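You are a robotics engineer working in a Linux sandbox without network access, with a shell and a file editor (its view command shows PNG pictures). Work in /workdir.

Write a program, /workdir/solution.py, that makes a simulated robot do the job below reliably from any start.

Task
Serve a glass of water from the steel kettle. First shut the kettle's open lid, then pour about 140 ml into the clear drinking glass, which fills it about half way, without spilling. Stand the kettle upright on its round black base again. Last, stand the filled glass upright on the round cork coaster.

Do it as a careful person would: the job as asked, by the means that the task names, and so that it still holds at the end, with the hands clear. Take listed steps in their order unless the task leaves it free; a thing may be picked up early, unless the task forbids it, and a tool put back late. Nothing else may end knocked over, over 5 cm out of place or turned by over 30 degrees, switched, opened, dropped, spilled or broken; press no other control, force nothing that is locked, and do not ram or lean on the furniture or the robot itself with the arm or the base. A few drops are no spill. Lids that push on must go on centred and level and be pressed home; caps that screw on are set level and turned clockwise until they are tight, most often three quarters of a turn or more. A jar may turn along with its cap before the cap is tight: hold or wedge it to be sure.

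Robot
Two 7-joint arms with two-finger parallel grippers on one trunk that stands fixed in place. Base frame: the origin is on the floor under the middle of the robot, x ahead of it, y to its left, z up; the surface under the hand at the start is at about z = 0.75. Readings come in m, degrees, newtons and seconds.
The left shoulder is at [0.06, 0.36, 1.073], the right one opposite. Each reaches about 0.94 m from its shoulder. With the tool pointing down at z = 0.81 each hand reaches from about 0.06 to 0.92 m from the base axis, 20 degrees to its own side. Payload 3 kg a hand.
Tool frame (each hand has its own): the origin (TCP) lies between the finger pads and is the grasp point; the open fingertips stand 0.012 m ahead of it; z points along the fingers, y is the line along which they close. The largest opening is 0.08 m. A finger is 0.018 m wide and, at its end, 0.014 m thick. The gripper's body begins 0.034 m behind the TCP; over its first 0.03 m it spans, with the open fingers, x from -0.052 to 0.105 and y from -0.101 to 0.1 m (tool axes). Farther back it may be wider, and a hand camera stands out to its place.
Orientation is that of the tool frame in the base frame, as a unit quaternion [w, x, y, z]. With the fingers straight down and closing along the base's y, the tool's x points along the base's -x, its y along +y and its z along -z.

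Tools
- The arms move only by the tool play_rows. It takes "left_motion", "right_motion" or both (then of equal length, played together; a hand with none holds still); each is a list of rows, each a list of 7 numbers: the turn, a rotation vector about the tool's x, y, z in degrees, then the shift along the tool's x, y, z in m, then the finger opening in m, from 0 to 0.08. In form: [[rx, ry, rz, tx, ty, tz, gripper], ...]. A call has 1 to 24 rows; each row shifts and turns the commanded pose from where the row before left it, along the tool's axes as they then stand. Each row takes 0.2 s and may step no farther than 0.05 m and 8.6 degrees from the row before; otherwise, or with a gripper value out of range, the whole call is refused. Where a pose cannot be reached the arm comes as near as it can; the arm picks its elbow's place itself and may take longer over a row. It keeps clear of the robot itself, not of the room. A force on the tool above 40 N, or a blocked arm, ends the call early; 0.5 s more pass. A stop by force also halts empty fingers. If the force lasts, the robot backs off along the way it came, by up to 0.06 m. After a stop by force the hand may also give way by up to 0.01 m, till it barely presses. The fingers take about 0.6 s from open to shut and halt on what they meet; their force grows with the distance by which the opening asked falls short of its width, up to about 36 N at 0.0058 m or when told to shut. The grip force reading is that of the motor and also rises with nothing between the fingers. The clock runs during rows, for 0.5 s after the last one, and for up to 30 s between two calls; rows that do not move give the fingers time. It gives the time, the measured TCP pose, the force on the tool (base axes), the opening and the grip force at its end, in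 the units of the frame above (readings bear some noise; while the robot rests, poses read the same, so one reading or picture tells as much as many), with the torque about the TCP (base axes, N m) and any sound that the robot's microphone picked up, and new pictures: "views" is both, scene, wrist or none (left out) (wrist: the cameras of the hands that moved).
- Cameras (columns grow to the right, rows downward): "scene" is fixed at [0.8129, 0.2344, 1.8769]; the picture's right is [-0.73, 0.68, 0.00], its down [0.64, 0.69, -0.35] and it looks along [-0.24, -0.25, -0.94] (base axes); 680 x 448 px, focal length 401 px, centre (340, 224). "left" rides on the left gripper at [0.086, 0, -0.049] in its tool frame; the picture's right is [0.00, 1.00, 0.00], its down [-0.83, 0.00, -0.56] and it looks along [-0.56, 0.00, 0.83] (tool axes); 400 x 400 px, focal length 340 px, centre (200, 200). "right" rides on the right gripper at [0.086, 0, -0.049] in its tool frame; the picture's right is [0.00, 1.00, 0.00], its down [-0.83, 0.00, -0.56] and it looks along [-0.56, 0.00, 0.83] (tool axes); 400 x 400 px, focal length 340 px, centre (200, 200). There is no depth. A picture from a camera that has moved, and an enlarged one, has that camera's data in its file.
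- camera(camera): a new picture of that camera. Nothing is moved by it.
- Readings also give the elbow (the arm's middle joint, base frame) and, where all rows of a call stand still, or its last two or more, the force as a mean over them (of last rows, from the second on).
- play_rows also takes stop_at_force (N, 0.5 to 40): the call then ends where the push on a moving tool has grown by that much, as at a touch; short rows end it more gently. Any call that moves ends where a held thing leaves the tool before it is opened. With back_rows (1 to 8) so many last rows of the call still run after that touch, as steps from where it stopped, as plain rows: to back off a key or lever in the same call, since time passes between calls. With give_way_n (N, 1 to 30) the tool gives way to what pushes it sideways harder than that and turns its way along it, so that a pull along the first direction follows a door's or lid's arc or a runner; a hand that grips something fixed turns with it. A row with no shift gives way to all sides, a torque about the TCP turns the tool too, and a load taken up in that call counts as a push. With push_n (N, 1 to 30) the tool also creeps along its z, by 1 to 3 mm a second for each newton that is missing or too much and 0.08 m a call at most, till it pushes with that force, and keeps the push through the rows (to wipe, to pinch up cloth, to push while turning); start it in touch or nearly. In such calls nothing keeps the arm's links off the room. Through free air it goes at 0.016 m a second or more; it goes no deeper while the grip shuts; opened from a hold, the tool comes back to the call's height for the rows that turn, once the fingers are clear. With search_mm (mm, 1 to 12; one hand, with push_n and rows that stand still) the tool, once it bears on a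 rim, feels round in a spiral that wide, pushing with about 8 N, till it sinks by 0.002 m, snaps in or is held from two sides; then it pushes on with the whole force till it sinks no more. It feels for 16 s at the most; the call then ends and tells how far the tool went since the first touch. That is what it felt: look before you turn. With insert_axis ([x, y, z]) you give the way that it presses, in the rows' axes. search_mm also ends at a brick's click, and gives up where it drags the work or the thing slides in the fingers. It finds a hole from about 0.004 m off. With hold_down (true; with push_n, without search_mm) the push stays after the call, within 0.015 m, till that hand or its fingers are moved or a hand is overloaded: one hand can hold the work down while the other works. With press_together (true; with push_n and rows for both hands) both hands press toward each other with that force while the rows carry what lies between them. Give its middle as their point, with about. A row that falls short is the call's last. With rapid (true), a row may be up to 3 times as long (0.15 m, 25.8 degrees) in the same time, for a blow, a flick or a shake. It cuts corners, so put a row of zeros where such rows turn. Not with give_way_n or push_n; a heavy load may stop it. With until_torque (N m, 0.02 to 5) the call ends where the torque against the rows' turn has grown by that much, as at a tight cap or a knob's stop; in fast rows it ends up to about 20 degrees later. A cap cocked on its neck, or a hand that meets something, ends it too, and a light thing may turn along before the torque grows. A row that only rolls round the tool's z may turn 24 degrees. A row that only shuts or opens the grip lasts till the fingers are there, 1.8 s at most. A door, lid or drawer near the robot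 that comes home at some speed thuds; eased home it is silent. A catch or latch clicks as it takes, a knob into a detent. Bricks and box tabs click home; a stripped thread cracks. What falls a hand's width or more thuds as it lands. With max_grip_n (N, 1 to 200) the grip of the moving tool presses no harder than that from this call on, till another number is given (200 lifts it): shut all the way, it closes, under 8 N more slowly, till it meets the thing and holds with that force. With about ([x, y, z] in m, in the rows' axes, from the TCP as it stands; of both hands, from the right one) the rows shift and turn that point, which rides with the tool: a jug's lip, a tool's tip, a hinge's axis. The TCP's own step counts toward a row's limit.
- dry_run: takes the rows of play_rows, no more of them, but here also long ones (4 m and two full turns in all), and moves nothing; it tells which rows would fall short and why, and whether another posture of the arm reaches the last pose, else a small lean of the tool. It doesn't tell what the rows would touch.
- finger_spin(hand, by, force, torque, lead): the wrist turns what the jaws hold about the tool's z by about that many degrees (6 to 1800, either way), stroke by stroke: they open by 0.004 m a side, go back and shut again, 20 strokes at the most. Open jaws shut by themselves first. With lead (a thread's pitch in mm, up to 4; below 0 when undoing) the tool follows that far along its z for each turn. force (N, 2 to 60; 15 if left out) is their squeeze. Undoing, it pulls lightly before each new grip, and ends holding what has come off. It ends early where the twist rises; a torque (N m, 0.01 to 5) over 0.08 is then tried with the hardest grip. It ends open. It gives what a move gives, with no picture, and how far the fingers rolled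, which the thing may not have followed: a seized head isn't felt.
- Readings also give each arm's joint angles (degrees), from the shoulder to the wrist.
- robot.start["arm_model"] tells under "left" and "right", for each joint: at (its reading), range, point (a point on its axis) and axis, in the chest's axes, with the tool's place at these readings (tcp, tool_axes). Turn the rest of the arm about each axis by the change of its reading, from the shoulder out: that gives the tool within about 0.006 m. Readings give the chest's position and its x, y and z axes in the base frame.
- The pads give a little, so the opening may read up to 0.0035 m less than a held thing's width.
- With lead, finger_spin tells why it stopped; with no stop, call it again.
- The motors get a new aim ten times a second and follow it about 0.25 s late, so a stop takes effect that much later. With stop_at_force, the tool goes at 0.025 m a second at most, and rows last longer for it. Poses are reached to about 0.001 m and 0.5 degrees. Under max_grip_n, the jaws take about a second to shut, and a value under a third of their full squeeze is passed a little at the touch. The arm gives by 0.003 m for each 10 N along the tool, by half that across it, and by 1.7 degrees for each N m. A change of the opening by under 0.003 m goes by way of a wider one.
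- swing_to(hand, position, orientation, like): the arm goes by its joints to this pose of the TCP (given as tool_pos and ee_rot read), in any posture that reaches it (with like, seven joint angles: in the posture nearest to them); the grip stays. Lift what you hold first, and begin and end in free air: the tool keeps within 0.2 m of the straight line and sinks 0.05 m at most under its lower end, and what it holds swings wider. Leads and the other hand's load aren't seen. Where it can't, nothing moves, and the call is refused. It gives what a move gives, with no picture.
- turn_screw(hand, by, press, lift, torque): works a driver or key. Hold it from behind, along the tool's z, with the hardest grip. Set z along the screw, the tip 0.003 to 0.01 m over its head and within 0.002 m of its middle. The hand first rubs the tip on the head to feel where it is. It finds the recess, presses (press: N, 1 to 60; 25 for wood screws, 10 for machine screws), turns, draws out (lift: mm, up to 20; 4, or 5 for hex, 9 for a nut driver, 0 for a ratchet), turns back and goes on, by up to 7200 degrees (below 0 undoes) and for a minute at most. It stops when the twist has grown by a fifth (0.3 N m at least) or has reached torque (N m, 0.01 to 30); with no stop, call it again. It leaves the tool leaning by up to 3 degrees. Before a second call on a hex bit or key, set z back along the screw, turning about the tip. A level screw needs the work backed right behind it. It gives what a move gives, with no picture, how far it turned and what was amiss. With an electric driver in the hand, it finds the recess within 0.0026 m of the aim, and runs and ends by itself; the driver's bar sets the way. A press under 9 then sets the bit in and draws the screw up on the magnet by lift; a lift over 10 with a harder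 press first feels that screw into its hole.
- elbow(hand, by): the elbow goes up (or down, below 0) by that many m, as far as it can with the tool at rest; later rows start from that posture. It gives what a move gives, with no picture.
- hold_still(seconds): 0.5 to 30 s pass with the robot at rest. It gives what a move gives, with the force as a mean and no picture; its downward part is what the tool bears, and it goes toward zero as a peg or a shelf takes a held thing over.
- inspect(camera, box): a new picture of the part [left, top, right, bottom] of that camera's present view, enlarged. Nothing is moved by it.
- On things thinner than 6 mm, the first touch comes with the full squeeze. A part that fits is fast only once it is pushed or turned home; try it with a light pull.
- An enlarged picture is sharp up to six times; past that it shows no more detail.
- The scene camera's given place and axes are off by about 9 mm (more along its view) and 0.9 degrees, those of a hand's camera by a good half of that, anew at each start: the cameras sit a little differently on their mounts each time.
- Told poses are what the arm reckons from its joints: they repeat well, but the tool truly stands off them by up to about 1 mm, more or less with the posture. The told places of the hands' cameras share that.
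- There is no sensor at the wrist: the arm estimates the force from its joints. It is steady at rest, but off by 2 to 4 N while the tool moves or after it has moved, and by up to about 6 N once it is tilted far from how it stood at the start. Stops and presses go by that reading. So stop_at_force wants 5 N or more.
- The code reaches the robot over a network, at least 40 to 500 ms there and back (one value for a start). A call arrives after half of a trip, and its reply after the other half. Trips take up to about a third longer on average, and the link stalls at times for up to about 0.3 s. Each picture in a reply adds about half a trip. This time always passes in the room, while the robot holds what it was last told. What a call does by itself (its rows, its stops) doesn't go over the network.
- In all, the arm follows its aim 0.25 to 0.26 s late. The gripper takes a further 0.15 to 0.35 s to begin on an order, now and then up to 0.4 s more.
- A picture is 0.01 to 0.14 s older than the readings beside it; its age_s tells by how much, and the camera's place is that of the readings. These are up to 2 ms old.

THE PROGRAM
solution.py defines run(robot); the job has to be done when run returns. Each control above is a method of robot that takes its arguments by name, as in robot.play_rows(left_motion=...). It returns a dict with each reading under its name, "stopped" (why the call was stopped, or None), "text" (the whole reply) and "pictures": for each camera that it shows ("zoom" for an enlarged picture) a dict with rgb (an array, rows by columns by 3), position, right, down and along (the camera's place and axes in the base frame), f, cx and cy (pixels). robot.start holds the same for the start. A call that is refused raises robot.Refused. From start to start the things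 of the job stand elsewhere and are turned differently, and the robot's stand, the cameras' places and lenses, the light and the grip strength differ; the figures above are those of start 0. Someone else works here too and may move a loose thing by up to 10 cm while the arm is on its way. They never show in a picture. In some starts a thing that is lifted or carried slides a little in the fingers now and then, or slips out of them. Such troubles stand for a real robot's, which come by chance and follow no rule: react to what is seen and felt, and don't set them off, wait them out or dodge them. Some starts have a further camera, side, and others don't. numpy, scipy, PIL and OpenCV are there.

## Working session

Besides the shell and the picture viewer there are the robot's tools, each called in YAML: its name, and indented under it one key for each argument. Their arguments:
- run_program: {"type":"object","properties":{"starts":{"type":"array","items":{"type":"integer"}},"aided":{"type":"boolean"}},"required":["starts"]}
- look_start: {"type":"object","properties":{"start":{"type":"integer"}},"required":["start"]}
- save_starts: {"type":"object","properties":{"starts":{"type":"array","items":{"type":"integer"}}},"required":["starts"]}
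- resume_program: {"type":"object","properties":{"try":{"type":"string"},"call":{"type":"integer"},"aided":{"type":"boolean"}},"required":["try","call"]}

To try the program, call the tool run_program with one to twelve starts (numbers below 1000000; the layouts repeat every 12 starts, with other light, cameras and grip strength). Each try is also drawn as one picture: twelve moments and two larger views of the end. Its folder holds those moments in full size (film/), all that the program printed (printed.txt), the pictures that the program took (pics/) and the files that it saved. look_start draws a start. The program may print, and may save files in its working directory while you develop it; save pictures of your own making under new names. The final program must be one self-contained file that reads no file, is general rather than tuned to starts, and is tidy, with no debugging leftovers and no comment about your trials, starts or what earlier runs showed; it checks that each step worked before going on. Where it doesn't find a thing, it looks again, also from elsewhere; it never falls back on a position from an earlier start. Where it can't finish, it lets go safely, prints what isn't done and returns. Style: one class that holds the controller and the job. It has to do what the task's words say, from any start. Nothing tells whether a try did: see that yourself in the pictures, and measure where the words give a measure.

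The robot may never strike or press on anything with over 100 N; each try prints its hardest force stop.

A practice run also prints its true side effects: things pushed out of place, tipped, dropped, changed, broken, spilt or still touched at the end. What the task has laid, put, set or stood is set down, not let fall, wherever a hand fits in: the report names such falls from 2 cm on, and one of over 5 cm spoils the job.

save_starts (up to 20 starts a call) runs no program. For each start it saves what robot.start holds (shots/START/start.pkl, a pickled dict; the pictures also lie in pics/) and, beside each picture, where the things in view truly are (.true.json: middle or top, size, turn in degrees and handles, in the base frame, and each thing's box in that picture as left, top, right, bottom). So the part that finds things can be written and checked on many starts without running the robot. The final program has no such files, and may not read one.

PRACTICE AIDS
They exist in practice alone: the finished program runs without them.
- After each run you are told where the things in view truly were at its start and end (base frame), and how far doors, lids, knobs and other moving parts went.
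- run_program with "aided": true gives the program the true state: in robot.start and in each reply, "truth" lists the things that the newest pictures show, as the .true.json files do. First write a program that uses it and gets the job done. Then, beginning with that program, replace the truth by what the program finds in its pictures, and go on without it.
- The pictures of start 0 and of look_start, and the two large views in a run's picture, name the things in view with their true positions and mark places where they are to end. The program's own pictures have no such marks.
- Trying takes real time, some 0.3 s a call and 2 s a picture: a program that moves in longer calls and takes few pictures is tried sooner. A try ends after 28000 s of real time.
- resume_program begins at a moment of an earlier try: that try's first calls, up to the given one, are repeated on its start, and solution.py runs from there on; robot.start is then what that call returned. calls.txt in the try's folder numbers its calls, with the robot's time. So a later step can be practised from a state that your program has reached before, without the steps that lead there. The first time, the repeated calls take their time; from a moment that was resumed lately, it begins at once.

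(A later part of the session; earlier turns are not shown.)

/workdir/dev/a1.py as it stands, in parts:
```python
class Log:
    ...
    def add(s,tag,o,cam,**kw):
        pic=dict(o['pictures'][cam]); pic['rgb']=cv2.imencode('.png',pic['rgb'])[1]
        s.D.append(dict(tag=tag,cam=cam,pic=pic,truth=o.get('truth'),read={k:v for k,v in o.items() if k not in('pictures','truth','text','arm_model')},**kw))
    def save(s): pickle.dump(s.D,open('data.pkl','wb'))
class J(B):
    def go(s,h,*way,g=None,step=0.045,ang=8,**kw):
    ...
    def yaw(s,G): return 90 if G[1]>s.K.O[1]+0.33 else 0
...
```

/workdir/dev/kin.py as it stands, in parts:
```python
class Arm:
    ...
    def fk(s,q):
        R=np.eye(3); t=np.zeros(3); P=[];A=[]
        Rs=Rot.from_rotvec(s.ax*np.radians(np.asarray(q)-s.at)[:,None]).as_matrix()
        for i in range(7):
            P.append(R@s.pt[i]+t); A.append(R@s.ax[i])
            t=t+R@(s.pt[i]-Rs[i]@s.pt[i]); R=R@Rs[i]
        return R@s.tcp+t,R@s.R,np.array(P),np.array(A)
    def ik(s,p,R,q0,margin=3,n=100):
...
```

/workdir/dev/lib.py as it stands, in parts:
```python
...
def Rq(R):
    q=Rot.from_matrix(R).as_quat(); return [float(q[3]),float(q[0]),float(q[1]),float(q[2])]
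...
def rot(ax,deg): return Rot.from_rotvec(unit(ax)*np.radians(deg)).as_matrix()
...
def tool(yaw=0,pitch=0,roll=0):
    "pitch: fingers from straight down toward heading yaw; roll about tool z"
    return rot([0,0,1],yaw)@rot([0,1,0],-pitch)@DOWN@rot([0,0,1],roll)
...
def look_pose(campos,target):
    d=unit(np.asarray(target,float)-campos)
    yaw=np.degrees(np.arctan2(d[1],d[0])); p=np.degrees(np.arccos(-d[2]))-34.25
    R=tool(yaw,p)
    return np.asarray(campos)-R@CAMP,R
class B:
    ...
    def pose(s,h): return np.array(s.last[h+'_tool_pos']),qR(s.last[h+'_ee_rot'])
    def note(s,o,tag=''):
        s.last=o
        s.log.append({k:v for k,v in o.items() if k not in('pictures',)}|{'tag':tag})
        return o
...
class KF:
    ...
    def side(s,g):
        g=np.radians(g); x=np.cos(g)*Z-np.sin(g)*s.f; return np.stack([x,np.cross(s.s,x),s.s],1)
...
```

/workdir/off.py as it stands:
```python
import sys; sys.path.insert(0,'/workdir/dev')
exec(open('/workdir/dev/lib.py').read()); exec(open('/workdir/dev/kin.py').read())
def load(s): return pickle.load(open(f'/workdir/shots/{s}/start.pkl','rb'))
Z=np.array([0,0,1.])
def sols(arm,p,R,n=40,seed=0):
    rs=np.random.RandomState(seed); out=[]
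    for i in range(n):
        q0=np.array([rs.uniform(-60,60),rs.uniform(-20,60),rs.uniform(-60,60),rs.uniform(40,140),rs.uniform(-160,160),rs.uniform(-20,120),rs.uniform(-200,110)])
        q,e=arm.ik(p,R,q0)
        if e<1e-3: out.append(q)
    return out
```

run_program:
  starts: [0,2,3,4]
  aided: true

```text
start 0: the program ran to its end; ended at 113 s after 68 calls; force stops 0; side effects: none; picture: runs/014_start0/film.png
truly, at the start (base frame, m): kettle lid middle [0.832, 0.051, 0.996], turned to 79.9 degrees (shut 0.0, open 80.0); kettle middle [0.832, 0.058, 0.858], turned -93.0 degrees; glass middle [0.755, 0.38, 0.8], turned 98.0 degrees; coaster top [0.35, -0.117, 0.756], turned 128.0 degrees; wall socket switch middle [0.419, 0.591, 1.076], turned to 0.0 degrees (shut 0.0, open 14.0); kettle switch middle [0.828, -0.016, 0.947], turned to 0.0 degrees (shut 0.0, open 14.0); spray bottle middle [0.665, -0.186, 0.853], turned -165.0 degrees; coiled cord middle [0.773, 0.541, 1.014]; red cloth middle [0.682, -0.081, 0.761], its own corners [[0.625, -0.136, 0.756], [0.609, -0.124, 0.757], [0.744, -0.121, 0.759], [0.758, -0.114, 0.756]], 43% lying open; tray middle [0.71, -0.117, 0.759], turned -93.0 degrees
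truly, at the end (base frame, m): kettle lid middle [0.832, 0.055, 0.996], turned to 79.9 degrees (shut 0.0, open 80.0); kettle middle [0.831, 0.062, 0.858], turned -87.0 degrees; glass middle [0.755, 0.38, 0.8], turned 98.0 degrees; coaster top [0.35, -0.117, 0.756], turned 128.0 degrees; kettle switch middle [0.835, -0.013, 0.947], turned to 0.0 degrees (shut 0.0, open 14.0); red cloth middle [0.682, -0.081, 0.761], its own corners [[0.625, -0.136, 0.756], [0.609, -0.125, 0.757], [0.744, -0.121, 0.759], [0.758, -0.114, 0.756]], 43% lying open; kettle base middle [0.833, 0.086, 0.762], turned -93.0 degrees; tray middle [0.71, -0.117, 0.759], turned -92.0 degrees; kettle cord middle [0.942, -0.044, 0.754]; spray bottle middle [0.662, -0.187, 0.853], turned -155.0 degrees; wall socket switch middle [0.419, 0.591, 1.076], turned to 0.0 degrees (shut 0.0, open 14.0); kettle plug middle [1.029, 0.209, 0.82], turned -90.0 degrees; kettle socket switch middle [1.041, 0.248, 0.824], turned to 14.0 degrees (shut 0.0, open 14.0); coaster middle [0.35, -0.117, 0.753], turned 128.0 degrees
truly, parts that move: kettle lid turns from 0 (shut) to 80 (open) degrees: 79.9 at the start, 79.6 to 79.9 on the way, 79.9 at the end; wall socket switch turns from 0 (shut) to 14 (open) degrees: 0 at the start, 0 to 0 on the way, 0 at the end; kettle switch turns from 0 (shut) to 14 (open) degrees: 0 at the start, 0 to 0 on the way, 0 at the end; kettle socket switch turns from 0 (shut) to 14 (open) degrees: 14 at the start, 14 to 14 on the way, 14 at the end
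7 42.6
  in    tcp [-92.4   4.7 129.5] rel ypr [-0.  -0.2 -0.1] w 0.02 F [-0.8, -2.4, -0.3] O [-4.  2.  0.] 0
  open  tcp [-91.6   7.5 128.4] rel ypr [ 3.  -1.7  1.9] w 0.0555 F [-0.7, -5.5, -2.6] O [-8.  2.  2.] 2
  lift  tcp [-91.7   8.4 128.3] rel ypr [ 3.6 -1.3  2.9] w 0.057 F [-0.3, -2.4, -10.1] O [-14.   3.  31.] 3
  SHORT x right [0.745  0.1216 1.0598] [ 1. -2.  3.] 1.2 [32.5, 38.7, 9.2, 82.7, -120.4, 44.3, -29.0]
  tilt  tcp [-92.1   8.7 129.1] rel ypr [ 3.5 -2.1  2.8] w 0.0566 F [-1.2, -1.8, -10.2] O [-91. -44. 174.] 65
  back  tcp [-92.    7.8 130.8] rel ypr [ 3.4 -1.1  3.2] w 0.057 F [-1.1, -2.4, -8.6] O [-14.  -0.  19.] 3
STOPPED x stopped in row 8 (right hand): the force on the tool changed by as much as was asked; the commanded pose now lies on the row's line, as far along as the tool got
  SHORT x right [ 0.825  -0.0054  0.8715] [0. 0. 8.] 0.9 [18.1, 57.5, 13.1, 79.7, -158.2, 52.9, 65.1]
  down  tcp [-91.7   8.2 128.8] rel ypr [ 3.4 -1.2  2.9] w 0.057 F [-0.7, -3.8, -1.2] O [-10.   5.   3.] 3
  shut  tcp [-92.8   5.6 129.9] rel ypr [ 1.1 -0.5 -0. ] w 0.02 F [-0.7, -2.5, -0.1] O [-4.  3.  0.] 0
  start tcp [-101.5   66.   130.2] rel ypr None w 0.02 F [0.5, -2.6, 0.0] O [-4.  3.  0.] 0
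TRY 8 -0.005 0.061 0 yaw 91.17942931263947 real 527.220055103302 75.4
  in    tcp [-92.2   5.1 128.2] rel ypr [-0.1 -0.3 -0.2] w 0.02 F [-0.6, -4.0, 1.1] O [-4.  3.  0.] 0
  open  tcp [-91.    6.4 127.9] rel ypr [ 2.4 -2.3  1.7] w 0.0555 F [1.4, -5.8, 0.3] O [-7.  2.  2.] 2
  lift  tcp [-91.4   7.7 128.7] rel ypr [ 3.2 -1.9  3.4] w 0.0577 F [-0.3, -3.0, -9.3] O [-18.   7.  30.] 5
  SHORT x right [0.7439 0.1194 1.0592] [-1. -3.  2.] 1.3 [33.7, 37.7, 7.0, 84.1, -121.6, 42.7, -26.8]
  tilt  tcp [-91.2   7.8 129.2] rel ypr [ 2.8 -1.7  3.9] w 0.0577 F [-0.3, -3.0, -9.3] O [-94. -47. 174.] 65
  back  tcp [-91.7   8.  129.5] rel ypr [ 3.2 -1.7  4.3] w 0.0585 F [-0.5, -2.7, -8.5] O [-15.   0.  21.] 4
STOPPED x stopped in row 6 (right hand): the force on the tool changed by as much as was asked; the commanded pose now lies on the row's line, as far along as the tool got
  SHORT x right [ 0.8264 -0.0045  0.87  ] [ 1. -0. 10.] 1.0 [18.4, 57.7, 12.2, 79.0, -160.1, 51.5, 66.9]
  down  tcp [-92.1   8.1 128.9] rel ypr [ 2.9 -1.4  3.6] w 0.0585 F [1.1, -3.5, -2.4] O [-11.   6.   4.] 4
  shut  tcp [-93.2   8.1 127.6] rel ypr [ 1.3 -0.2  0.1] w 0.0204 F [-1.6, -1.6, 0.2] O [-4.  4.  0.] 0
  end   tcp [-99.9  67.1 128.2] rel ypr None w 0.0204 F [-0.1, -2.6, 0.3] O [-4.  4.  0.] 0

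start 2: the program ran to its end; ended at 114 s after 68 calls; force stops 0; side effects: none; picture: runs/014_start2/film.png
truly, at the start (base frame, m): kettle lid middle [0.832, 0.051, 0.996], turned to 79.9 degrees (shut 0.0, open 80.0); kettle middle [0.832, 0.058, 0.858], turned -93.0 degrees; glass middle [0.577, 0.441, 0.8], turned 5.0 degrees; coaster top [0.519, 0.217, 0.756], turned -155.0 degrees; spray trigger middle [0.686, -0.18, 0.917], turned to -0.0 degrees (shut 0.0, open 20.0); kettle switch middle [0.828, -0.016, 0.947], turned to 0.0 degrees (shut 0.0, open 14.0); hair dryer switch middle [0.801, 0.514, 1.128], slid to -0.0 (shut 0.0, open 0.012); hair dryer lead middle [0.773, 0.592, 1.217]; hair dryer middle [0.81, 0.524, 1.168], turned -89.0 degrees; spray bottle middle [0.665, -0.186, 0.853], turned -165.0 degrees; coiled cord middle [0.773, 0.541, 1.014]; red cloth middle [0.682, -0.081, 0.761], its own corners [[0.625, -0.136, 0.756], [0.609, -0.124, 0.757], [0.744, -0.121, 0.759], [0.758, -0.114, 0.756]], 43% lying open; tray middle [0.71, -0.117, 0.759], turned -93.0 degrees; hair dryer plug middle [0.906, 0.586, 1.182], turned -3.0 degrees
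truly, at the end (base frame, m): kettle lid middle [0.837, 0.054, 0.996], turned to 79.8 degrees (shut 0.0, open 80.0); kettle middle [0.837, 0.061, 0.858], turned -92.0 degrees; glass middle [0.577, 0.441, 0.8], turned 5.0 degrees; coaster top [0.519, 0.217, 0.756], turned -155.0 degrees; kettle switch middle [0.834, -0.013, 0.947], turned to 0.0 degrees (shut 0.0, open 14.0); kettle base middle [0.834, 0.086, 0.762], turned -93.0 degrees; red cloth middle [0.682, -0.081, 0.761], its own corners [[0.625, -0.136, 0.756], [0.609, -0.124, 0.757], [0.744, -0.121, 0.759], [0.758, -0.114, 0.756]], 43% lying open; tray middle [0.71, -0.117, 0.759], turned -93.0 degrees; spray trigger middle [0.686, -0.18, 0.917], turned to -0.0 degrees (shut 0.0, open 20.0); kettle cord middle [0.942, -0.044, 0.754]; spray bottle middle [0.665, -0.186, 0.853], turned -165.0 degrees; coaster middle [0.519, 0.217, 0.753], turned -155.0 degrees; coiled cord middle [0.773, 0.541, 1.014]; hair dryer switch middle [0.801, 0.514, 1.128], slid to -0.0 (shut 0.0, open 0.012); wall socket switch middle [0.419, 0.591, 1.076], turned to 0.0 degrees (shut 0.0, open 14.0); kettle plug middle [1.029, 0.21, 0.82], turned -90.0 degrees
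truly, parts that move: kettle lid turns from 0 (shut) to 80 (open) degrees: 79.9 at the start, 79.6 to 79.9 on the way, 79.8 at the end; spray trigger turns from 0 (shut) to 20 (open) degrees: -0 at the start, -0 to -0 on the way, -0 at the end; kettle switch turns from 0 (shut) to 14 (open) degrees: 0 at the start, 0 to 0 on the way, 0 at the end; hair dryer switch slides from 0 (shut) to 12 (open) mm: -0 at the start, -0 to -0 on the way, -0 at the end; kettle socket switch turns from 0 (shut) to 14 (open) degrees: 14 at the start, 14 to 14 on the way, 14 at the end; wall socket switch turns from 0 (shut) to 14 (open) degrees: 0 at the start, 0 to 0 on the way, 0 at the end
 4. -5. 30.] 2
  tilt  tcp [-93.2  10.6 128.3] rel ypr [-1.3 -1.4  0.3] w 0.0525 F [-2.0, 2.5, -12.4] O [-80. -39. 175.] 65
  back  tcp [-92.4  10.2 129.6] rel ypr [-1.8  0.4  1.2] w 0.053 F [-1.0, 3.0, -10.2] O [ 2. -6. 22.] 2
  down  tcp [-92.3  10.2 128.9] rel ypr [-2.   0.2  1. ] w 0.0528 F [-3.4, 1.4, -3.9] O [ 3. -0.  0.] 1
  shut  tcp [-94.7   9.4 132.6] rel ypr [-2.7 -0.2  0. ] w 0.0198 F [-0.6, 2.2, -2.5] O [4. 2. 0.] 0
  start tcp [-98.   69.  132.9] rel ypr None w 0.0198 F [-0.9, 3.0, -2.0] O [4. 2. 0.] 0
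TRY 0 -0.009 0.058 0 yaw 84.27022634547282 real 313.3140227794647 44.0
  in    tcp [-91.7  11.4 131.5] rel ypr [-0.7  0.4 -0. ] w 0.0198 F [-4.1, 2.2, -1.5] O [5. 2. 0.] 0
  open  tcp [-92.5  10.7 127.6] rel ypr [-0.9  0.3 -0.2] w 0.0543 F [-1.7, 2.6, -10.4] O [6. 0. 1.] 1
  lift  tcp [-92.7  11.2 127.9] rel ypr [-1.2  0.5 -0.2] w 0.0546 F [-0.2, 2.3, -12.7] O [ 9. -2. 32.] 1
  tilt  tcp [-93.1  11.2 127.8] rel ypr [-0.9 -1.   0. ] w 0.0551 F [-1.0, 3.5, -12.6] O [-76. -36. 175.] 65
  back  tcp [-92.4  10.6 129.7] rel ypr [-1.4  0.3  0.2] w 0.0559 F [-1.0, 3.8, -10.7] O [ 7. -3. 21.] 1
  SHORT x right [ 0.8195 -0.0045  0.873 ] [-0. -1.  4.] 0.7 [16.6, 60.2, 20.0, 78.6, -144.7, 62.7, 52.7]
  down  tcp [-92.6  11.3 128. ] rel ypr [-1.2 -0.2 -0.3] w 0.0556 F [-3.7, 0.6, -2.3] O [8. 2. 1.] 1
  shut  tcp [-93.1  11.1 130.1] rel ypr [-0.5 -0.2  0.7] w 0.0198 F [-2.5, 1.3, -4.1] O [5. 3. 0.] 1
  start tcp [-92.8  69.5 131.7] rel ypr None w 0.0198 F [-0.7, 1.6, -2.4] O [5. 3. 0.] 0
TRY 0 -0.009 0.058 8 yaw 84.74087136964616 real 554.6952476501465 78.2
  in    tcp [-92.1  10.9 130.6] rel ypr [-0.7 -0.2 -0.2] w 0.0198 F [-5.1, 2.7, -1.9] O [5. 3. 0.] 0
  open  tcp [-92.6  11.1 128. ] rel ypr [-1.  -0.1 -0.5] w 0.0551 F [-1.6, 4.3, -9.8] O [ 5.  2. -0.] 0
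  lift  tcp [-92.8  11.2 128. ] rel ypr [-1.2  0.3 -0.5] w 0.0554 F [-1.3, 2.5, -12.5] O [15. -1. 33.] 1
  tilt  tcp [-92.5  11.4 128. ] rel ypr [-1.2 -1.2 -0.5] w 0.0546 F [-1.4, 3.3, -11.9] O [-68. -36. 176.] 66
  back  tcp [-92.9  10.6 128.9] rel ypr [-1.   0.2 -0.2] w 0.0559 F [-1.6, 2.4, -10.6] O [10. -3. 21.] 2
  SHORT x right [ 0.8209 -0.0035  0.873 ] [0. 0. 5.] 0.8 [18.1, 59.9, 17.7, 77.9, -143.8, 61.0, 53.6]
  down  tcp [-92.   10.8 128. ] rel ypr [-0.9 -0.4 -0.4] w 0.0554 F [-3.9, -1.5, -2.4] O [8. 4. 2.] 1
  shut  tcp [-94.1  15.3 129.7] rel ypr [ 2.  -0.7  1. ] w 0.0205 F [-2.5, 2.4, -2.8] O [6. 5. 1.] 1
  end   tcp [-88.2  73.3 131.2] rel ypr None w 0.0205 F [-0.9, 3.0, -2.0] O [5. 3. 0.] 0

start 3: the program ran to its end; ended at 109 s after 68 calls; force stops 0; side effects: none; picture: runs/014_start3/film.png
truly, at the start (base frame, m): kettle lid middle [0.782, 0.001, 0.996], turned to 79.9 degrees (shut 0.0, open 80.0); kettle middle [0.782, 0.008, 0.858], turned -93.0 degrees; glass middle [0.503, 0.398, 0.8], turned 148.0 degrees; coaster top [0.367, 0.161, 0.756], turned 43.0 degrees; wall socket switch middle [0.369, 0.541, 1.076], turned to 0.0 degrees (shut 0.0, open 14.0); spray trigger middle [0.636, -0.23, 0.917], turned to -0.0 degrees (shut 0.0, open 20.0); kettle switch middle [0.778, -0.066, 0.947], turned to 0.0 degrees (shut 0.0, open 14.0); hair dryer lead middle [0.723, 0.542, 1.217]; hair dryer middle [0.76, 0.474, 1.168], turned -89.0 degrees; coiled cord middle [0.723, 0.491, 1.014]; spray bottle middle [0.615, -0.236, 0.853], turned -165.0 degrees; red cloth middle [0.632, -0.131, 0.761], its own corners [[0.575, -0.186, 0.756], [0.559, -0.174, 0.757], [0.694, -0.171, 0.759], [0.708, -0.164, 0.756]], 43% lying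 open; tray middle [0.66, -0.167, 0.759], turned -93.0 degrees; kettle base middle [0.784, 0.035, 0.762], turned -93.0 degrees
truly, at the end (base frame, m): kettle lid middle [0.784, 0.004, 0.996], turned to 79.9 degrees (shut 0.0, open 80.0); kettle middle [0.783, 0.01, 0.858], turned -83.0 degrees; glass middle [0.503, 0.398, 0.8], turned 148.0 degrees; coaster top [0.367, 0.161, 0.756], turned 43.0 degrees; kettle switch middle [0.792, -0.064, 0.947], turned to 0.0 degrees (shut 0.0, open 14.0); red cloth middle [0.632, -0.131, 0.761], its own corners [[0.575, -0.186, 0.756], [0.559, -0.175, 0.757], [0.694, -0.171, 0.759], [0.708, -0.164, 0.756]], 43% lying open; kettle base middle [0.783, 0.035, 0.762], turned -92.0 degrees; tray middle [0.66, -0.167, 0.759], turned -93.0 degrees; spray trigger middle [0.636, -0.23, 0.917], turned to -0.0 degrees (shut 0.0, open 20.0); kettle cord middle [0.892, -0.094, 0.754]; spray bottle middle [0.614, -0.237, 0.853], turned -162.0 degrees; coiled cord middle [0.723, 0.491, 1.014]; wall socket switch middle [0.369, 0.541, 1.076], turned to 0.0 degrees (shut 0.0, open 14.0); kettle plug middle [0.979, 0.159, 0.82], turned -90.0 degrees; hair dryer middle [0.76, 0.474, 1.168], turned -89.0 degrees; coaster middle [0.367, 0.161, 0.753], turned 43.0 degrees
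truly, parts that move: kettle lid turns from 0 (shut) to 80 (open) degrees: 79.9 at the start, 79.6 to 79.9 on the way, 79.9 at the end; wall socket switch turns from 0 (shut) to 14 (open) degrees: 0 at the start, 0 to 0 on the way, 0 at the end; spray trigger turns from 0 (shut) to 20 (open) degrees: -0 at the start, -0 to -0 on the way, -0 at the end; kettle switch turns from 0 (shut) to 14 (open) degrees: 0 at the start, 0 to 0 on the way, 0 at the end; kettle socket switch turns from 0 (shut) to 14 (open) degrees: 14 at the start, 14 to 14 on the way, 14 at the end
 -2.0, 0.6] O [-5.  2. -0.] 0
TRY 12 0.0 0.052 0 yaw 92.85413228800351 real 222.03144192695618 42.7
  in    tcp [-92.2   1.6 129.9] rel ypr [-0.2  0.1 -0.1] w 0.0204 F [-1.9, -3.3, 1.8] O [-4.  1. -0.] 0
  open  tcp [-91.4   3.9 129.3] rel ypr [ 3.5 -2.5  2.6] w 0.0494 F [2.0, -4.4, 0.0] O [-10.   3.   3.] 2
  lift  tcp [-92.3   4.6 129.8] rel ypr [ 5.2 -1.7  3.8] w 0.051 F [-0.4, -2.1, -8.6] O [-19.   2.  30.] 4
  tilt  tcp [-92.   6. 131.] rel ypr [ 6.1 -2.1  4.7] w 0.0512 F [-1.0, -2.1, -8.7] O [-97. -50. 175.] 65
  back  tcp [-91.9   7.1 132.7] rel ypr [ 6.9 -0.9  4.3] w 0.0516 F [-0.1, -2.8, -7.4] O [-19.  -2.  19.] 4
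STOPPED x stopped in row 5 (right hand): the force on the tool changed by as much as was asked; the commanded pose now lies on the row's line, as far along as the tool got
  SHORT x right [ 0.7832 -0.056   0.872 ] [-0.  0. 11.] 0.7 [44.7, 49.5, -22.4, 96.9, -161.1, 51.8, 95.4]
  down  tcp [-92.1   7.2 131.2] rel ypr [ 4.3 -1.9  3.9] w 0.0512 F [0.3, -2.7, -0.6] O [-13.   5.   5.] 4
  shut  tcp [-94.1   3.2 129.5] rel ypr [ 1.7  0.2 -0. ] w 0.0204 F [0.1, -1.2, 2.0] O [-5.  2.  0.] 0
  start tcp [-102.8   61.9  130.9] rel ypr None w 0.0204 F [1.4, -1.6, 1.7] O [-5.  2.  0.] 0
TRY 12 0.0 0.052 8 yaw 94.62695215786215 real 431.4117159843445 75.6
  in    tcp [-91.9   1.8 130.6] rel ypr [0.5 0.3 0.2] w 0.0202 F [-3.8, -2.7, 0.9] O [-5.  1. -0.] 0
  open  tcp [-91.5   4.1 130.4] rel ypr [ 3.5 -2.3  2.5] w 0.0492 F [1.2, -4.3, 1.0] O [-10.   3.   3.] 3
  lift  tcp [-92.4   5.3 130.3] rel ypr [ 5.4 -1.1  4.1] w 0.0512 F [-0.3, -1.5, -8.7] O [-20.   1.  29.] 5
  SHORT x right [0.7088 0.0662 1.0591] [ 1. -4.  3.] 1.1 [82.2, 56.7, -72.1, 80.1, -130.4, -10.0, 28.4]
  tilt  tcp [-93.6  11.2 131.7] rel ypr [-1.8 -3.7  2.8] w 0.0512 F [-0.7, -1.3, -7.1] O [-79. -48. 169.] 64
  back  tcp [-91.2   9.1 132.7] rel ypr [ 6.9 -0.8  5.3] w 0.0516 F [-0.2, -1.6, -8.1] O [-19.  -3.  17.] 5
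STOPPED x stopped in row 5 (right hand): the force on the tool changed by as much as was asked; the commanded pose now lies on the row's line, as far along as the tool got
  SHORT x right [ 0.7864 -0.0554  0.872 ] [ 1.  0. 13.] 1.0 [57.0, 56.0, -37.6, 95.1, -159.0, 48.3, 107.1]
  down  tcp [-91.9   7.7 132. ] rel ypr [ 5.7 -1.   4.3] w 0.0508 F [0.1, -3.0, 0.9] O [-13.   3.   5.] 4
  shut  tcp [-94.3   3.7 130.3] rel ypr [ 2.   0.3 -0.1] w 0.0198 F [-1.8, 0.0, 3.7] O [-3.  2. -0.] 0
  end   tcp [-102.5   63.2  131.4] rel ypr None w 0.0198 F [0.3, -2.0, 0.9] O [-3.  2. -0.] 0

start 4: the program ran to its end; ended at 102 s after 68 calls; force stops 0; side effects: none; picture: runs/014_start4/film.png
truly, at the start (base frame, m): kettle lid middle [0.832, 0.001, 0.996], turned to 79.9 degrees (shut 0.0, open 80.0); kettle middle [0.832, 0.008, 0.858], turned -93.0 degrees; glass middle [0.46, 0.268, 0.8], turned 42.0 degrees; coaster top [0.362, 0.011, 0.756], turned -163.0 degrees; spray trigger middle [0.686, -0.23, 0.917], turned to -0.0 degrees (shut 0.0, open 20.0); kettle switch middle [0.828, -0.066, 0.947], turned to 0.0 degrees (shut 0.0, open 14.0); spray bottle middle [0.665, -0.236, 0.853], turned -165.0 degrees; coiled cord middle [0.773, 0.491, 1.014]; red cloth middle [0.682, -0.131, 0.761], its own corners [[0.625, -0.186, 0.756], [0.609, -0.174, 0.757], [0.744, -0.171, 0.759], [0.758, -0.164, 0.756]], 43% lying open; tray middle [0.71, -0.167, 0.759], turned -93.0 degrees
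truly, at the end (base frame, m): kettle lid middle [0.836, 0.006, 0.996], turned to 79.9 degrees (shut 0.0, open 80.0); kettle middle [0.835, 0.013, 0.858], turned -77.0 degrees; glass middle [0.46, 0.268, 0.8], turned 42.0 degrees; kettle switch middle [0.851, -0.06, 0.947], turned to 0.0 degrees (shut 0.0, open 14.0); red cloth middle [0.682, -0.131, 0.761], its own corners [[0.625, -0.186, 0.756], [0.609, -0.175, 0.757], [0.744, -0.171, 0.759], [0.758, -0.164, 0.756]], 44% lying open; tray middle [0.71, -0.167, 0.759], turned -93.0 degrees; kettle base middle [0.833, 0.036, 0.762], turned -93.0 degrees; kettle cord middle [0.942, -0.094, 0.754]; spray bottle middle [0.663, -0.237, 0.853], turned -160.0 degrees; kettle plug middle [1.029, 0.159, 0.82], turned -90.0 degrees; hair dryer middle [0.81, 0.474, 1.168], turned -89.0 degrees; kettle socket switch middle [1.041, 0.198, 0.824], turned to 14.0 degrees (shut 0.0, open 14.0); hair dryer lead middle [0.773, 0.542, 1.217]; coaster middle [0.362, 0.011, 0.753], turned -163.0 degrees
truly, parts that move: kettle lid turns from 0 (shut) to 80 (open) degrees: 79.9 at the start, 79.6 to 79.9 on the way, 79.9 at the end; spray trigger turns from 0 (shut) to 20 (open) degrees: -0 at the start, -0 to -0 on the way, -0 at the end; kettle switch turns from 0 (shut) to 14 (open) degrees: 0 at the start, 0 to 0 on the way, 0 at the end; kettle socket switch turns from 0 (shut) to 14 (open) degrees: 14 at the start, 14 to 14 on the way, 14 at the end
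8] w 0.0547 F [1.1, -1.6, 1.9] O [-11.   6.   3.] 3
  lift  tcp [-92.2   8.6 129.5] rel ypr [ 8.4 -1.1  2.2] w 0.0556 F [0.7, 1.0, -9.6] O [-21.   2.  28.] 3
  SHORT x right [0.7584 0.0747 1.06  ] [ 0. -3.  4.] 1.2 [32.0, 34.8, 1.7, 84.7, -104.8, 29.7, -39.0]
  tilt  tcp [-93.6  11.1 130. ] rel ypr [ 1.4 -3.1  1.5] w 0.055 F [0.5, 2.3, -7.1] O [-91. -38. 172.] 64
  back  tcp [-91.5  11.  131.7] rel ypr [10.5 -1.   0.8] w 0.0554 F [-0.6, 3.7, -7.2] O [-18.   1.  20.] 1
STOPPED x stopped in row 8 (right hand): the force on the tool changed by as much as was asked; the commanded pose now lies on the row's line, as far along as the tool got
  SHORT x right [ 0.8218 -0.0552  0.8725] [ 0. -1.  9.] 1.1 [19.5, 52.3, 5.6, 87.3, -163.5, 52.5, 75.5]
  down  tcp [-92.6  10.8 130.9] rel ypr [ 8.5 -1.4  0.8] w 0.0552 F [1.6, 0.9, 0.0] O [-11.   6.   4.] 2
  shut  tcp [-93.4  14.7 130.2] rel ypr [ 4.  -0.2  0.4] w 0.0202 F [-0.1, 1.6, 1.8] O [-2.  4.  0.] 0
  start tcp [-102.8   72.7  130.9] rel ypr None w 0.0202 F [-1.0, 2.6, 1.2] O [-2.  4.  0.] 0
TRY 16 -0.002 0.054 0 yaw 92.32184807544236 real 631.6508142948151 70.8
STOPPED x stopped in row 7 (right hand): the force on the tool changed by as much as was asked; the commanded pose now lies on the row's line, as far along as the tool got
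  in    tcp [-94.2   6.7 129.8] rel ypr [ 0.8  0.4 -0.1] w 0.0202 F [-1.2, 3.7, 2.0] O [-1.  4. -0.] 0
  open  tcp [-91.8  10.4 131. ] rel ypr [ 7.2 -3.5  1.5] w 0.0533 F [2.1, 0.3, 1.9] O [-11.   8.   4.] 3
  lift  tcp [-91.9  11.  131.6] rel ypr [14.2 -1.7  0.1] w 0.054 F [1.4, 2.5, -8.6] O [-18.   5.  28.] 1
  SHORT x right [0.7484 0.0706 1.06  ] [ 0. -4.  2.] 1.3 [76.5, 66.0, -75.6, 68.4, -132.7, -11.7, 39.8]
  tilt  tcp [-94.2  14.5 130.7] rel ypr [ 8.2 -4.1 -2.4] w 0.0538 F [0.1, 2.7, -7.9] O [-77. -39. 167.] 62
  back  tcp [-91.3  14.8 132.2] rel ypr [18.7  0.6 -4.3] w 0.0538 F [-0.1, 1.7, -7.1] O [-7. -0. 17.] 5
STOPPED x stopped in row 7 (right hand): the force on the tool changed by as much as was asked; the commanded pose now lies on the row's line, as far along as the tool got
  SHORT x right [ 0.8335 -0.0535  0.872 ] [ 1.  0. 13.] 1.0 [52.7, 63.1, -39.5, 81.8, -163.7, 41.3, 113.5]
  down  tcp [-91.1  14.6 132.1] rel ypr [18.4  0.7 -4. ] w 0.0538 F [1.7, 0.9, -0.4] O [-11.   4.   3.] 3
  shut  tcp [-90.7  16.1 131.6] rel ypr [10.   0.  -0.1] w 0.0195 F [0.1, 0.9, 6.7] O [-4.  4. -0.] 0
  end   tcp [-96.9  75.8 129.1] rel ypr None w 0.0197 F [0.5, 4.5, 2.7] O [-4.  4. -0.] 0
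```

```bash
cd /workdir
grep -h "real" runs/014_start*/printed.txt | head -12; head -12 runs/014_start2/printed.txt; cp runs/013_start3/film.png v.png; python -c "
import cv2; i=cv2.imread('v.png'); print(i.shape)"
```

```text
real: move 4.207792520523071 2.3 pic 1.3464605808258057
TRY 8 -0.005 0.054 0 yaw 87.05178402762905 real 18.115102767944336 8.1
TRY 8 -0.005 0.058 0 yaw 90.00000000000001 real 311.93842673301697 42.6
TRY 8 -0.005 0.061 0 yaw 91.17942931263947 real 527.220055103302 75.4
real: move 4.383148193359375 2.3 pic 1.1927297115325928
TRY 0 -0.009 0.054 0 yaw 87.04934221052164 real 19.005769968032837 8.6
TRY 0 -0.009 0.058 0 yaw 84.27022634547282 real 313.3140227794647 44.0
TRY 0 -0.009 0.058 8 yaw 84.74087136964616 real 554.6952476501465 78.2
real: move 5.48574423789978 3.1 pic 1.5333056449890137
TRY 12 0.0 0.048 0 yaw 87.0517840276291 real 20.156572580337524 8.8
TRY 12 0.0 0.052 0 yaw 92.85413228800351 real 222.03144192695618 42.7
TRY 12 0.0 0.052 8 yaw 94.62695215786215 real 431.4117159843445 75.6
real: move 4.383148193359375 2.3 pic 1.1927297115325928
  start tcp [-92.3 100.9 299.6] rel ypr None w 0.0198 F [-0.7, 3.2, -1.8] O [-0.  0. -0.] 0
TRY 0 -0.009 0.054 0 yaw 87.04934221052164 real 19.005769968032837 8.6
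  in    tcp [-91.8  10.6 133.1] rel ypr [-0.4  0.1  0.3] w 0.0198 F [-4.2, 2.2, -1.5] O [-0.  0. -0.] 0
  open  tcp [-92.6  10.7 129.6] rel ypr [-0.7  0.3 -0.4] w 0.051 F [-1.7, 2.7, -10.4] O [ 2. -1.  1.] 1
  lift  tcp [-92.5  10.7 129.2] rel ypr [-1.2  0.9 -0.2] w 0.0515 F [-0.1, 3.1, -12.5] O [ 4. -5. 30.] 2
  tilt  tcp [-93.2  10.6 128.3] rel ypr [-1.3 -1.4  0.3] w 0.0525 F [-2.0, 2.5, -12.4] O [-80. -39. 175.] 65
  back  tcp [-92.4  10.2 129.6] rel ypr [-1.8  0.4  1.2] w 0.053 F [-1.0, 3.0, -10.2] O [ 2. -6. 22.] 2
  down  tcp [-92.3  10.2 128.9] rel ypr [-2.   0.2  1. ] w 0.0528 F [-3.4, 1.4, -3.9] O [ 3. -0.  0.] 1
  shut  tcp [-94.7   9.4 132.6] rel ypr [-2.7 -0.2  0. ] w 0.0198 F [-0.6, 2.2, -2.5] O [4. 2. 0.] 0
  start tcp [-98.   69.  132.9] rel ypr None w 0.0198 F [-0.9, 3.0, -2.0] O [4. 2. 0.] 0
TRY 0 -0.009 0.058 0 yaw 84.27022634547282 real 313.3140227794647 44.0
(1000, 1280, 3)
```

View /workdir/v.png

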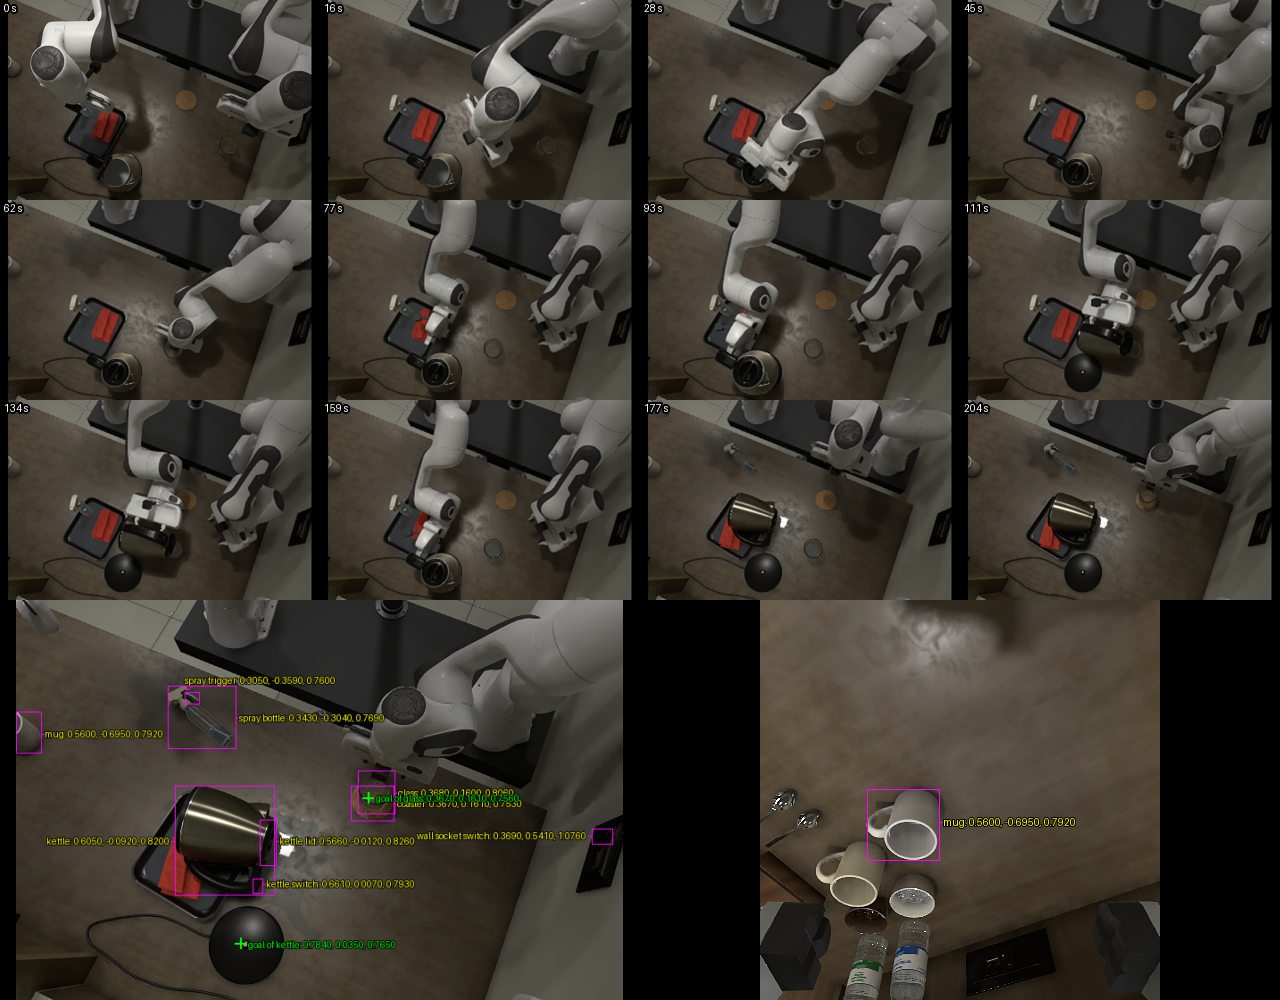

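```bash
cd /workdir
cat > chk2.py <<'E'
from off import *
st=load(0); AL=Arm(st,'left'); AR=Arm(st,'right')
def spheres(A,q,side):
    p,R,P,X=A.fk(q); S=[]
    for t in(0.3,0.6,0.9): S.append((P[1]+t*(P[2]-P[1]),0.065))
    for s in(-1,1): S.append((P[3]+s*0.05*X[3],0.065))
    e=P[4]+0.384*X[4]*np.sign((P[3]-P[4])@X[4])
    for t in(0.1,0.3): S.append((e+t*(P[4]-e),0.065))
    for t,o in((0.55,0.05),(0.75,0.08),(1,0.075)): S.append((e+t*(P[4]-e)-side*o*X[5],0.05))
    S.append((P[4],0.06))
    for z,r in((-0.27,0.05),(-0.2,0.055),(-0.13,0.05)): S.append((p+z*R[:,2],r))
    for y in(-0.075,0.075): S.append((p+y*R[:,1]-0.065*R[:,2],0.028))
    S.append((p+0.086*R[:,0]-0.06*R[:,2],0.03))
    return S
def ymax(q): 
    S=spheres(AL,q,1); v=[c[1]+r for c,r in S]; return round(max(v),3),int(np.argmax(v))
def ik0(A,p,R,q0):
    "solution with joint 3 held"
    lim=A.lim.copy(); A.lim[2]=[q0[2]-3.01,q0[2]+3.01]; r=A.ik(p,R,q0); A.lim=lim; return r
if __name__=='__main__':
  for q in[[23.5,-29.4,-15.5,143.6,33.1,48.7,-59.7],[-92.3,19.3,120.2,166.8,-38.1,28.9,63.4],[-1.4,-6.2,7.6,156.1,86.9,21.7,-120.1],[-2.2,27.0,-4.8,120.0,4.2,33.1,79.8],[-10.1,10.6,4.7,147.9,-2.8,21.6,87.3]]: print(ymax(q))
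  for p,R in[([0.34,0.25,1.2],tool(0)),([0.3,0.16,0.82],tool(0)),([0.26,0.16,0.95],tool(0)),([0.3,-0.12,0.82],tool(0)),([0.43,-0.27,0.82],tool(0)),([0.43,-0.27,0.82],tool(-50)),([0.43,-0.37,0.82],tool(-50)),([0.4,0.28,0.95],tool(0)),([0.45,0.45,0.82],tool(90)),([0.4,0.45,0.95],tool(90)),([0.85,0.38,0.82],tool(0))]:
    q,e=ik0(AL,np.array(p),R,[0,20,0,120,0,60,0]); print(p,q.round(),'%.4f'%e,ymax(q))
E
python chk2.py
cat > dev/d1.py <<'E'
def run(robot):
    b=J(robot); b.L=Log(); b.T={t['name']:t for t in robot.start['truth']}; b.stage='x'
    try: job(b,robot)
    finally: b.L.save(); pickle.dump(b.log,open('log.pkl','wb'))
def job(b,robot):
    def swing(h,pose,like): b.note(robot.swing_to(hand=h,position=list(pose[0]),orientation=Rq(pose[1]),like=like))
    def see(c,tag,*a):
        o=b.see(c,tag,*a); b.L.D[-1]['read']={k:v for k,v in b.last.items() if k not in('pictures','truth','text','arm_model')}
    for c in robot.start['pictures']: b.L.add('start',robot.start,c)
    for w in [0.04,0.0]:
        b.note(robot.play_rows(left_motion=[[0,0,0,0,0,0,w]],right_motion=[[0,0,0,0,0,0,w]]))
        for c in('left','right'): see(c,'fing%g'%w)
    b.grip={'left':0.04,'right':0.04}
    b.go('right',([0.36,-0.15,1.2],tool(0))); b.go('left',([0.34,0.25,1.2],tool(0)))
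    for c in('left','right'): see(c,'fingb')
    b.note(robot.play_rows(left_motion=[[0,0,0,0,0,0,0.08]],right_motion=[[0,0,0,0,0,0,0.08]])); b.grip={'left':0.08,'right':0.08}
    for c in robot.start['pictures']: see(c,'survey')
    b.go('right',([0.40,-0.50,1.15],tool(-30)))
    k=b.T['kettle']; K=b.K=KF(k['centre'][0]+0.0015,k['centre'][1]+0.0272); P=K.P
    b.go('left',look_pose(P(0.15,0.42,-0.24),P(-0.02,0.13))); see('left','k1')
    b.go('left',look_pose(P(-0.06,0.40,-0.26),P(-0.02,0.13))); see('left','k2')
    G=b.G(); y=b.yaw(G); R=tool(y); h=-R[:,0]
    swing('left',(G-0.06*h+0.3*Z,R),[0,20,0,120,0,60,y]); see('left','g1_high'); G=b.G()
    b.go('left',(G-0.045*h+0.18*Z,R)); see('left','g1_hover')
    b.go('left',(G-0.045*h+0.35*Z,R))
    C=b.C(); swing('left',([max(C[0]-0.05,0.33),C[1],1.08],tool(0,-10)),[0,20,0,120,0,60,0]); see('left','co1')
    swing('left',([0.45,0.33,1.15],tool(0)),[0,20,0,120,0,60,0])
    R=K.side(90); T=P(-0.093,0.13,-0.01); Rh=rot(K.f,35)@R
    if Rh[2,2]>0: Rh=rot(K.f,-35)@R
    swing('right',(T-0.15*K.s+0.2*Z+0.03*K.f,Rh),[15,30,13,110,-150,65,60]); see('right','r1')
    b.go('right',(T-0.16*K.s+0.03*K.f+0.12*Z,R),(T-0.16*K.s+0.02*K.f,R)); see('right','r2')
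E
(cat dev/lib.py; sed '/^def run(robot)/,$d' dev/a1.py; cat dev/d1.py) > solution.py; python -c "import solution"
```

```text
(np.float64(0.528), 4)
(np.float64(0.535), 4)
(np.float64(0.481), 11)
(np.float64(0.49), 4)
(np.float64(0.492), 4)
[0.34, 0.25, 1.2] [ 21. -47.  -0. 141.   0.  86.  21.] 0.0000 (np.float64(0.536), 4)
[0.3, 0.16, 0.82] [ 40.  -1.  -0. 171.  -0.  10.  40.] 0.0005 (np.float64(0.428), 2)
[0.26, 0.16, 0.95] [ 45. -36.  -0. 171.  -0.  47.  45.] 0.0141 (np.float64(0.544), 4)
[0.3, -0.12, 0.82] [ 63.  23.  -0. 130.  -0.  27.  63.] 0.0000 (np.float64(0.392), 0)
[0.43, -0.27, 0.82] [60. 50. -0. 80. -0. 50. 60.] 0.0000 (np.float64(0.362), 0)
[0.43, -0.27, 0.82] [60. 50.  0. 80. -0. 50. 10.] 0.0000 (np.float64(0.362), 0)
[0.43, -0.37, 0.82] [63. 82.  0. 21. -0. 76. 13.] 0.0113 (np.float64(0.341), 0)
[0.4, 0.28, 0.95] [ 13. -24.   0. 163.   0.  40.  13.] 0.0000 (np.float64(0.485), 4)
[0.45, 0.45, 0.82] [-13.   8.  -0. 156.  -0.  16.  77.] 0.0000 (np.float64(0.505), 12)
[0.4, 0.45, 0.95] [-15. -23.   0. 163.  -0.  40.  75.] 0.0001 (np.float64(0.505), 12)
[0.85, 0.38, 0.82] [-1. 66.  0. 51. -0. 63. -1.] 0.0000 (np.float64(0.483), 4)
```

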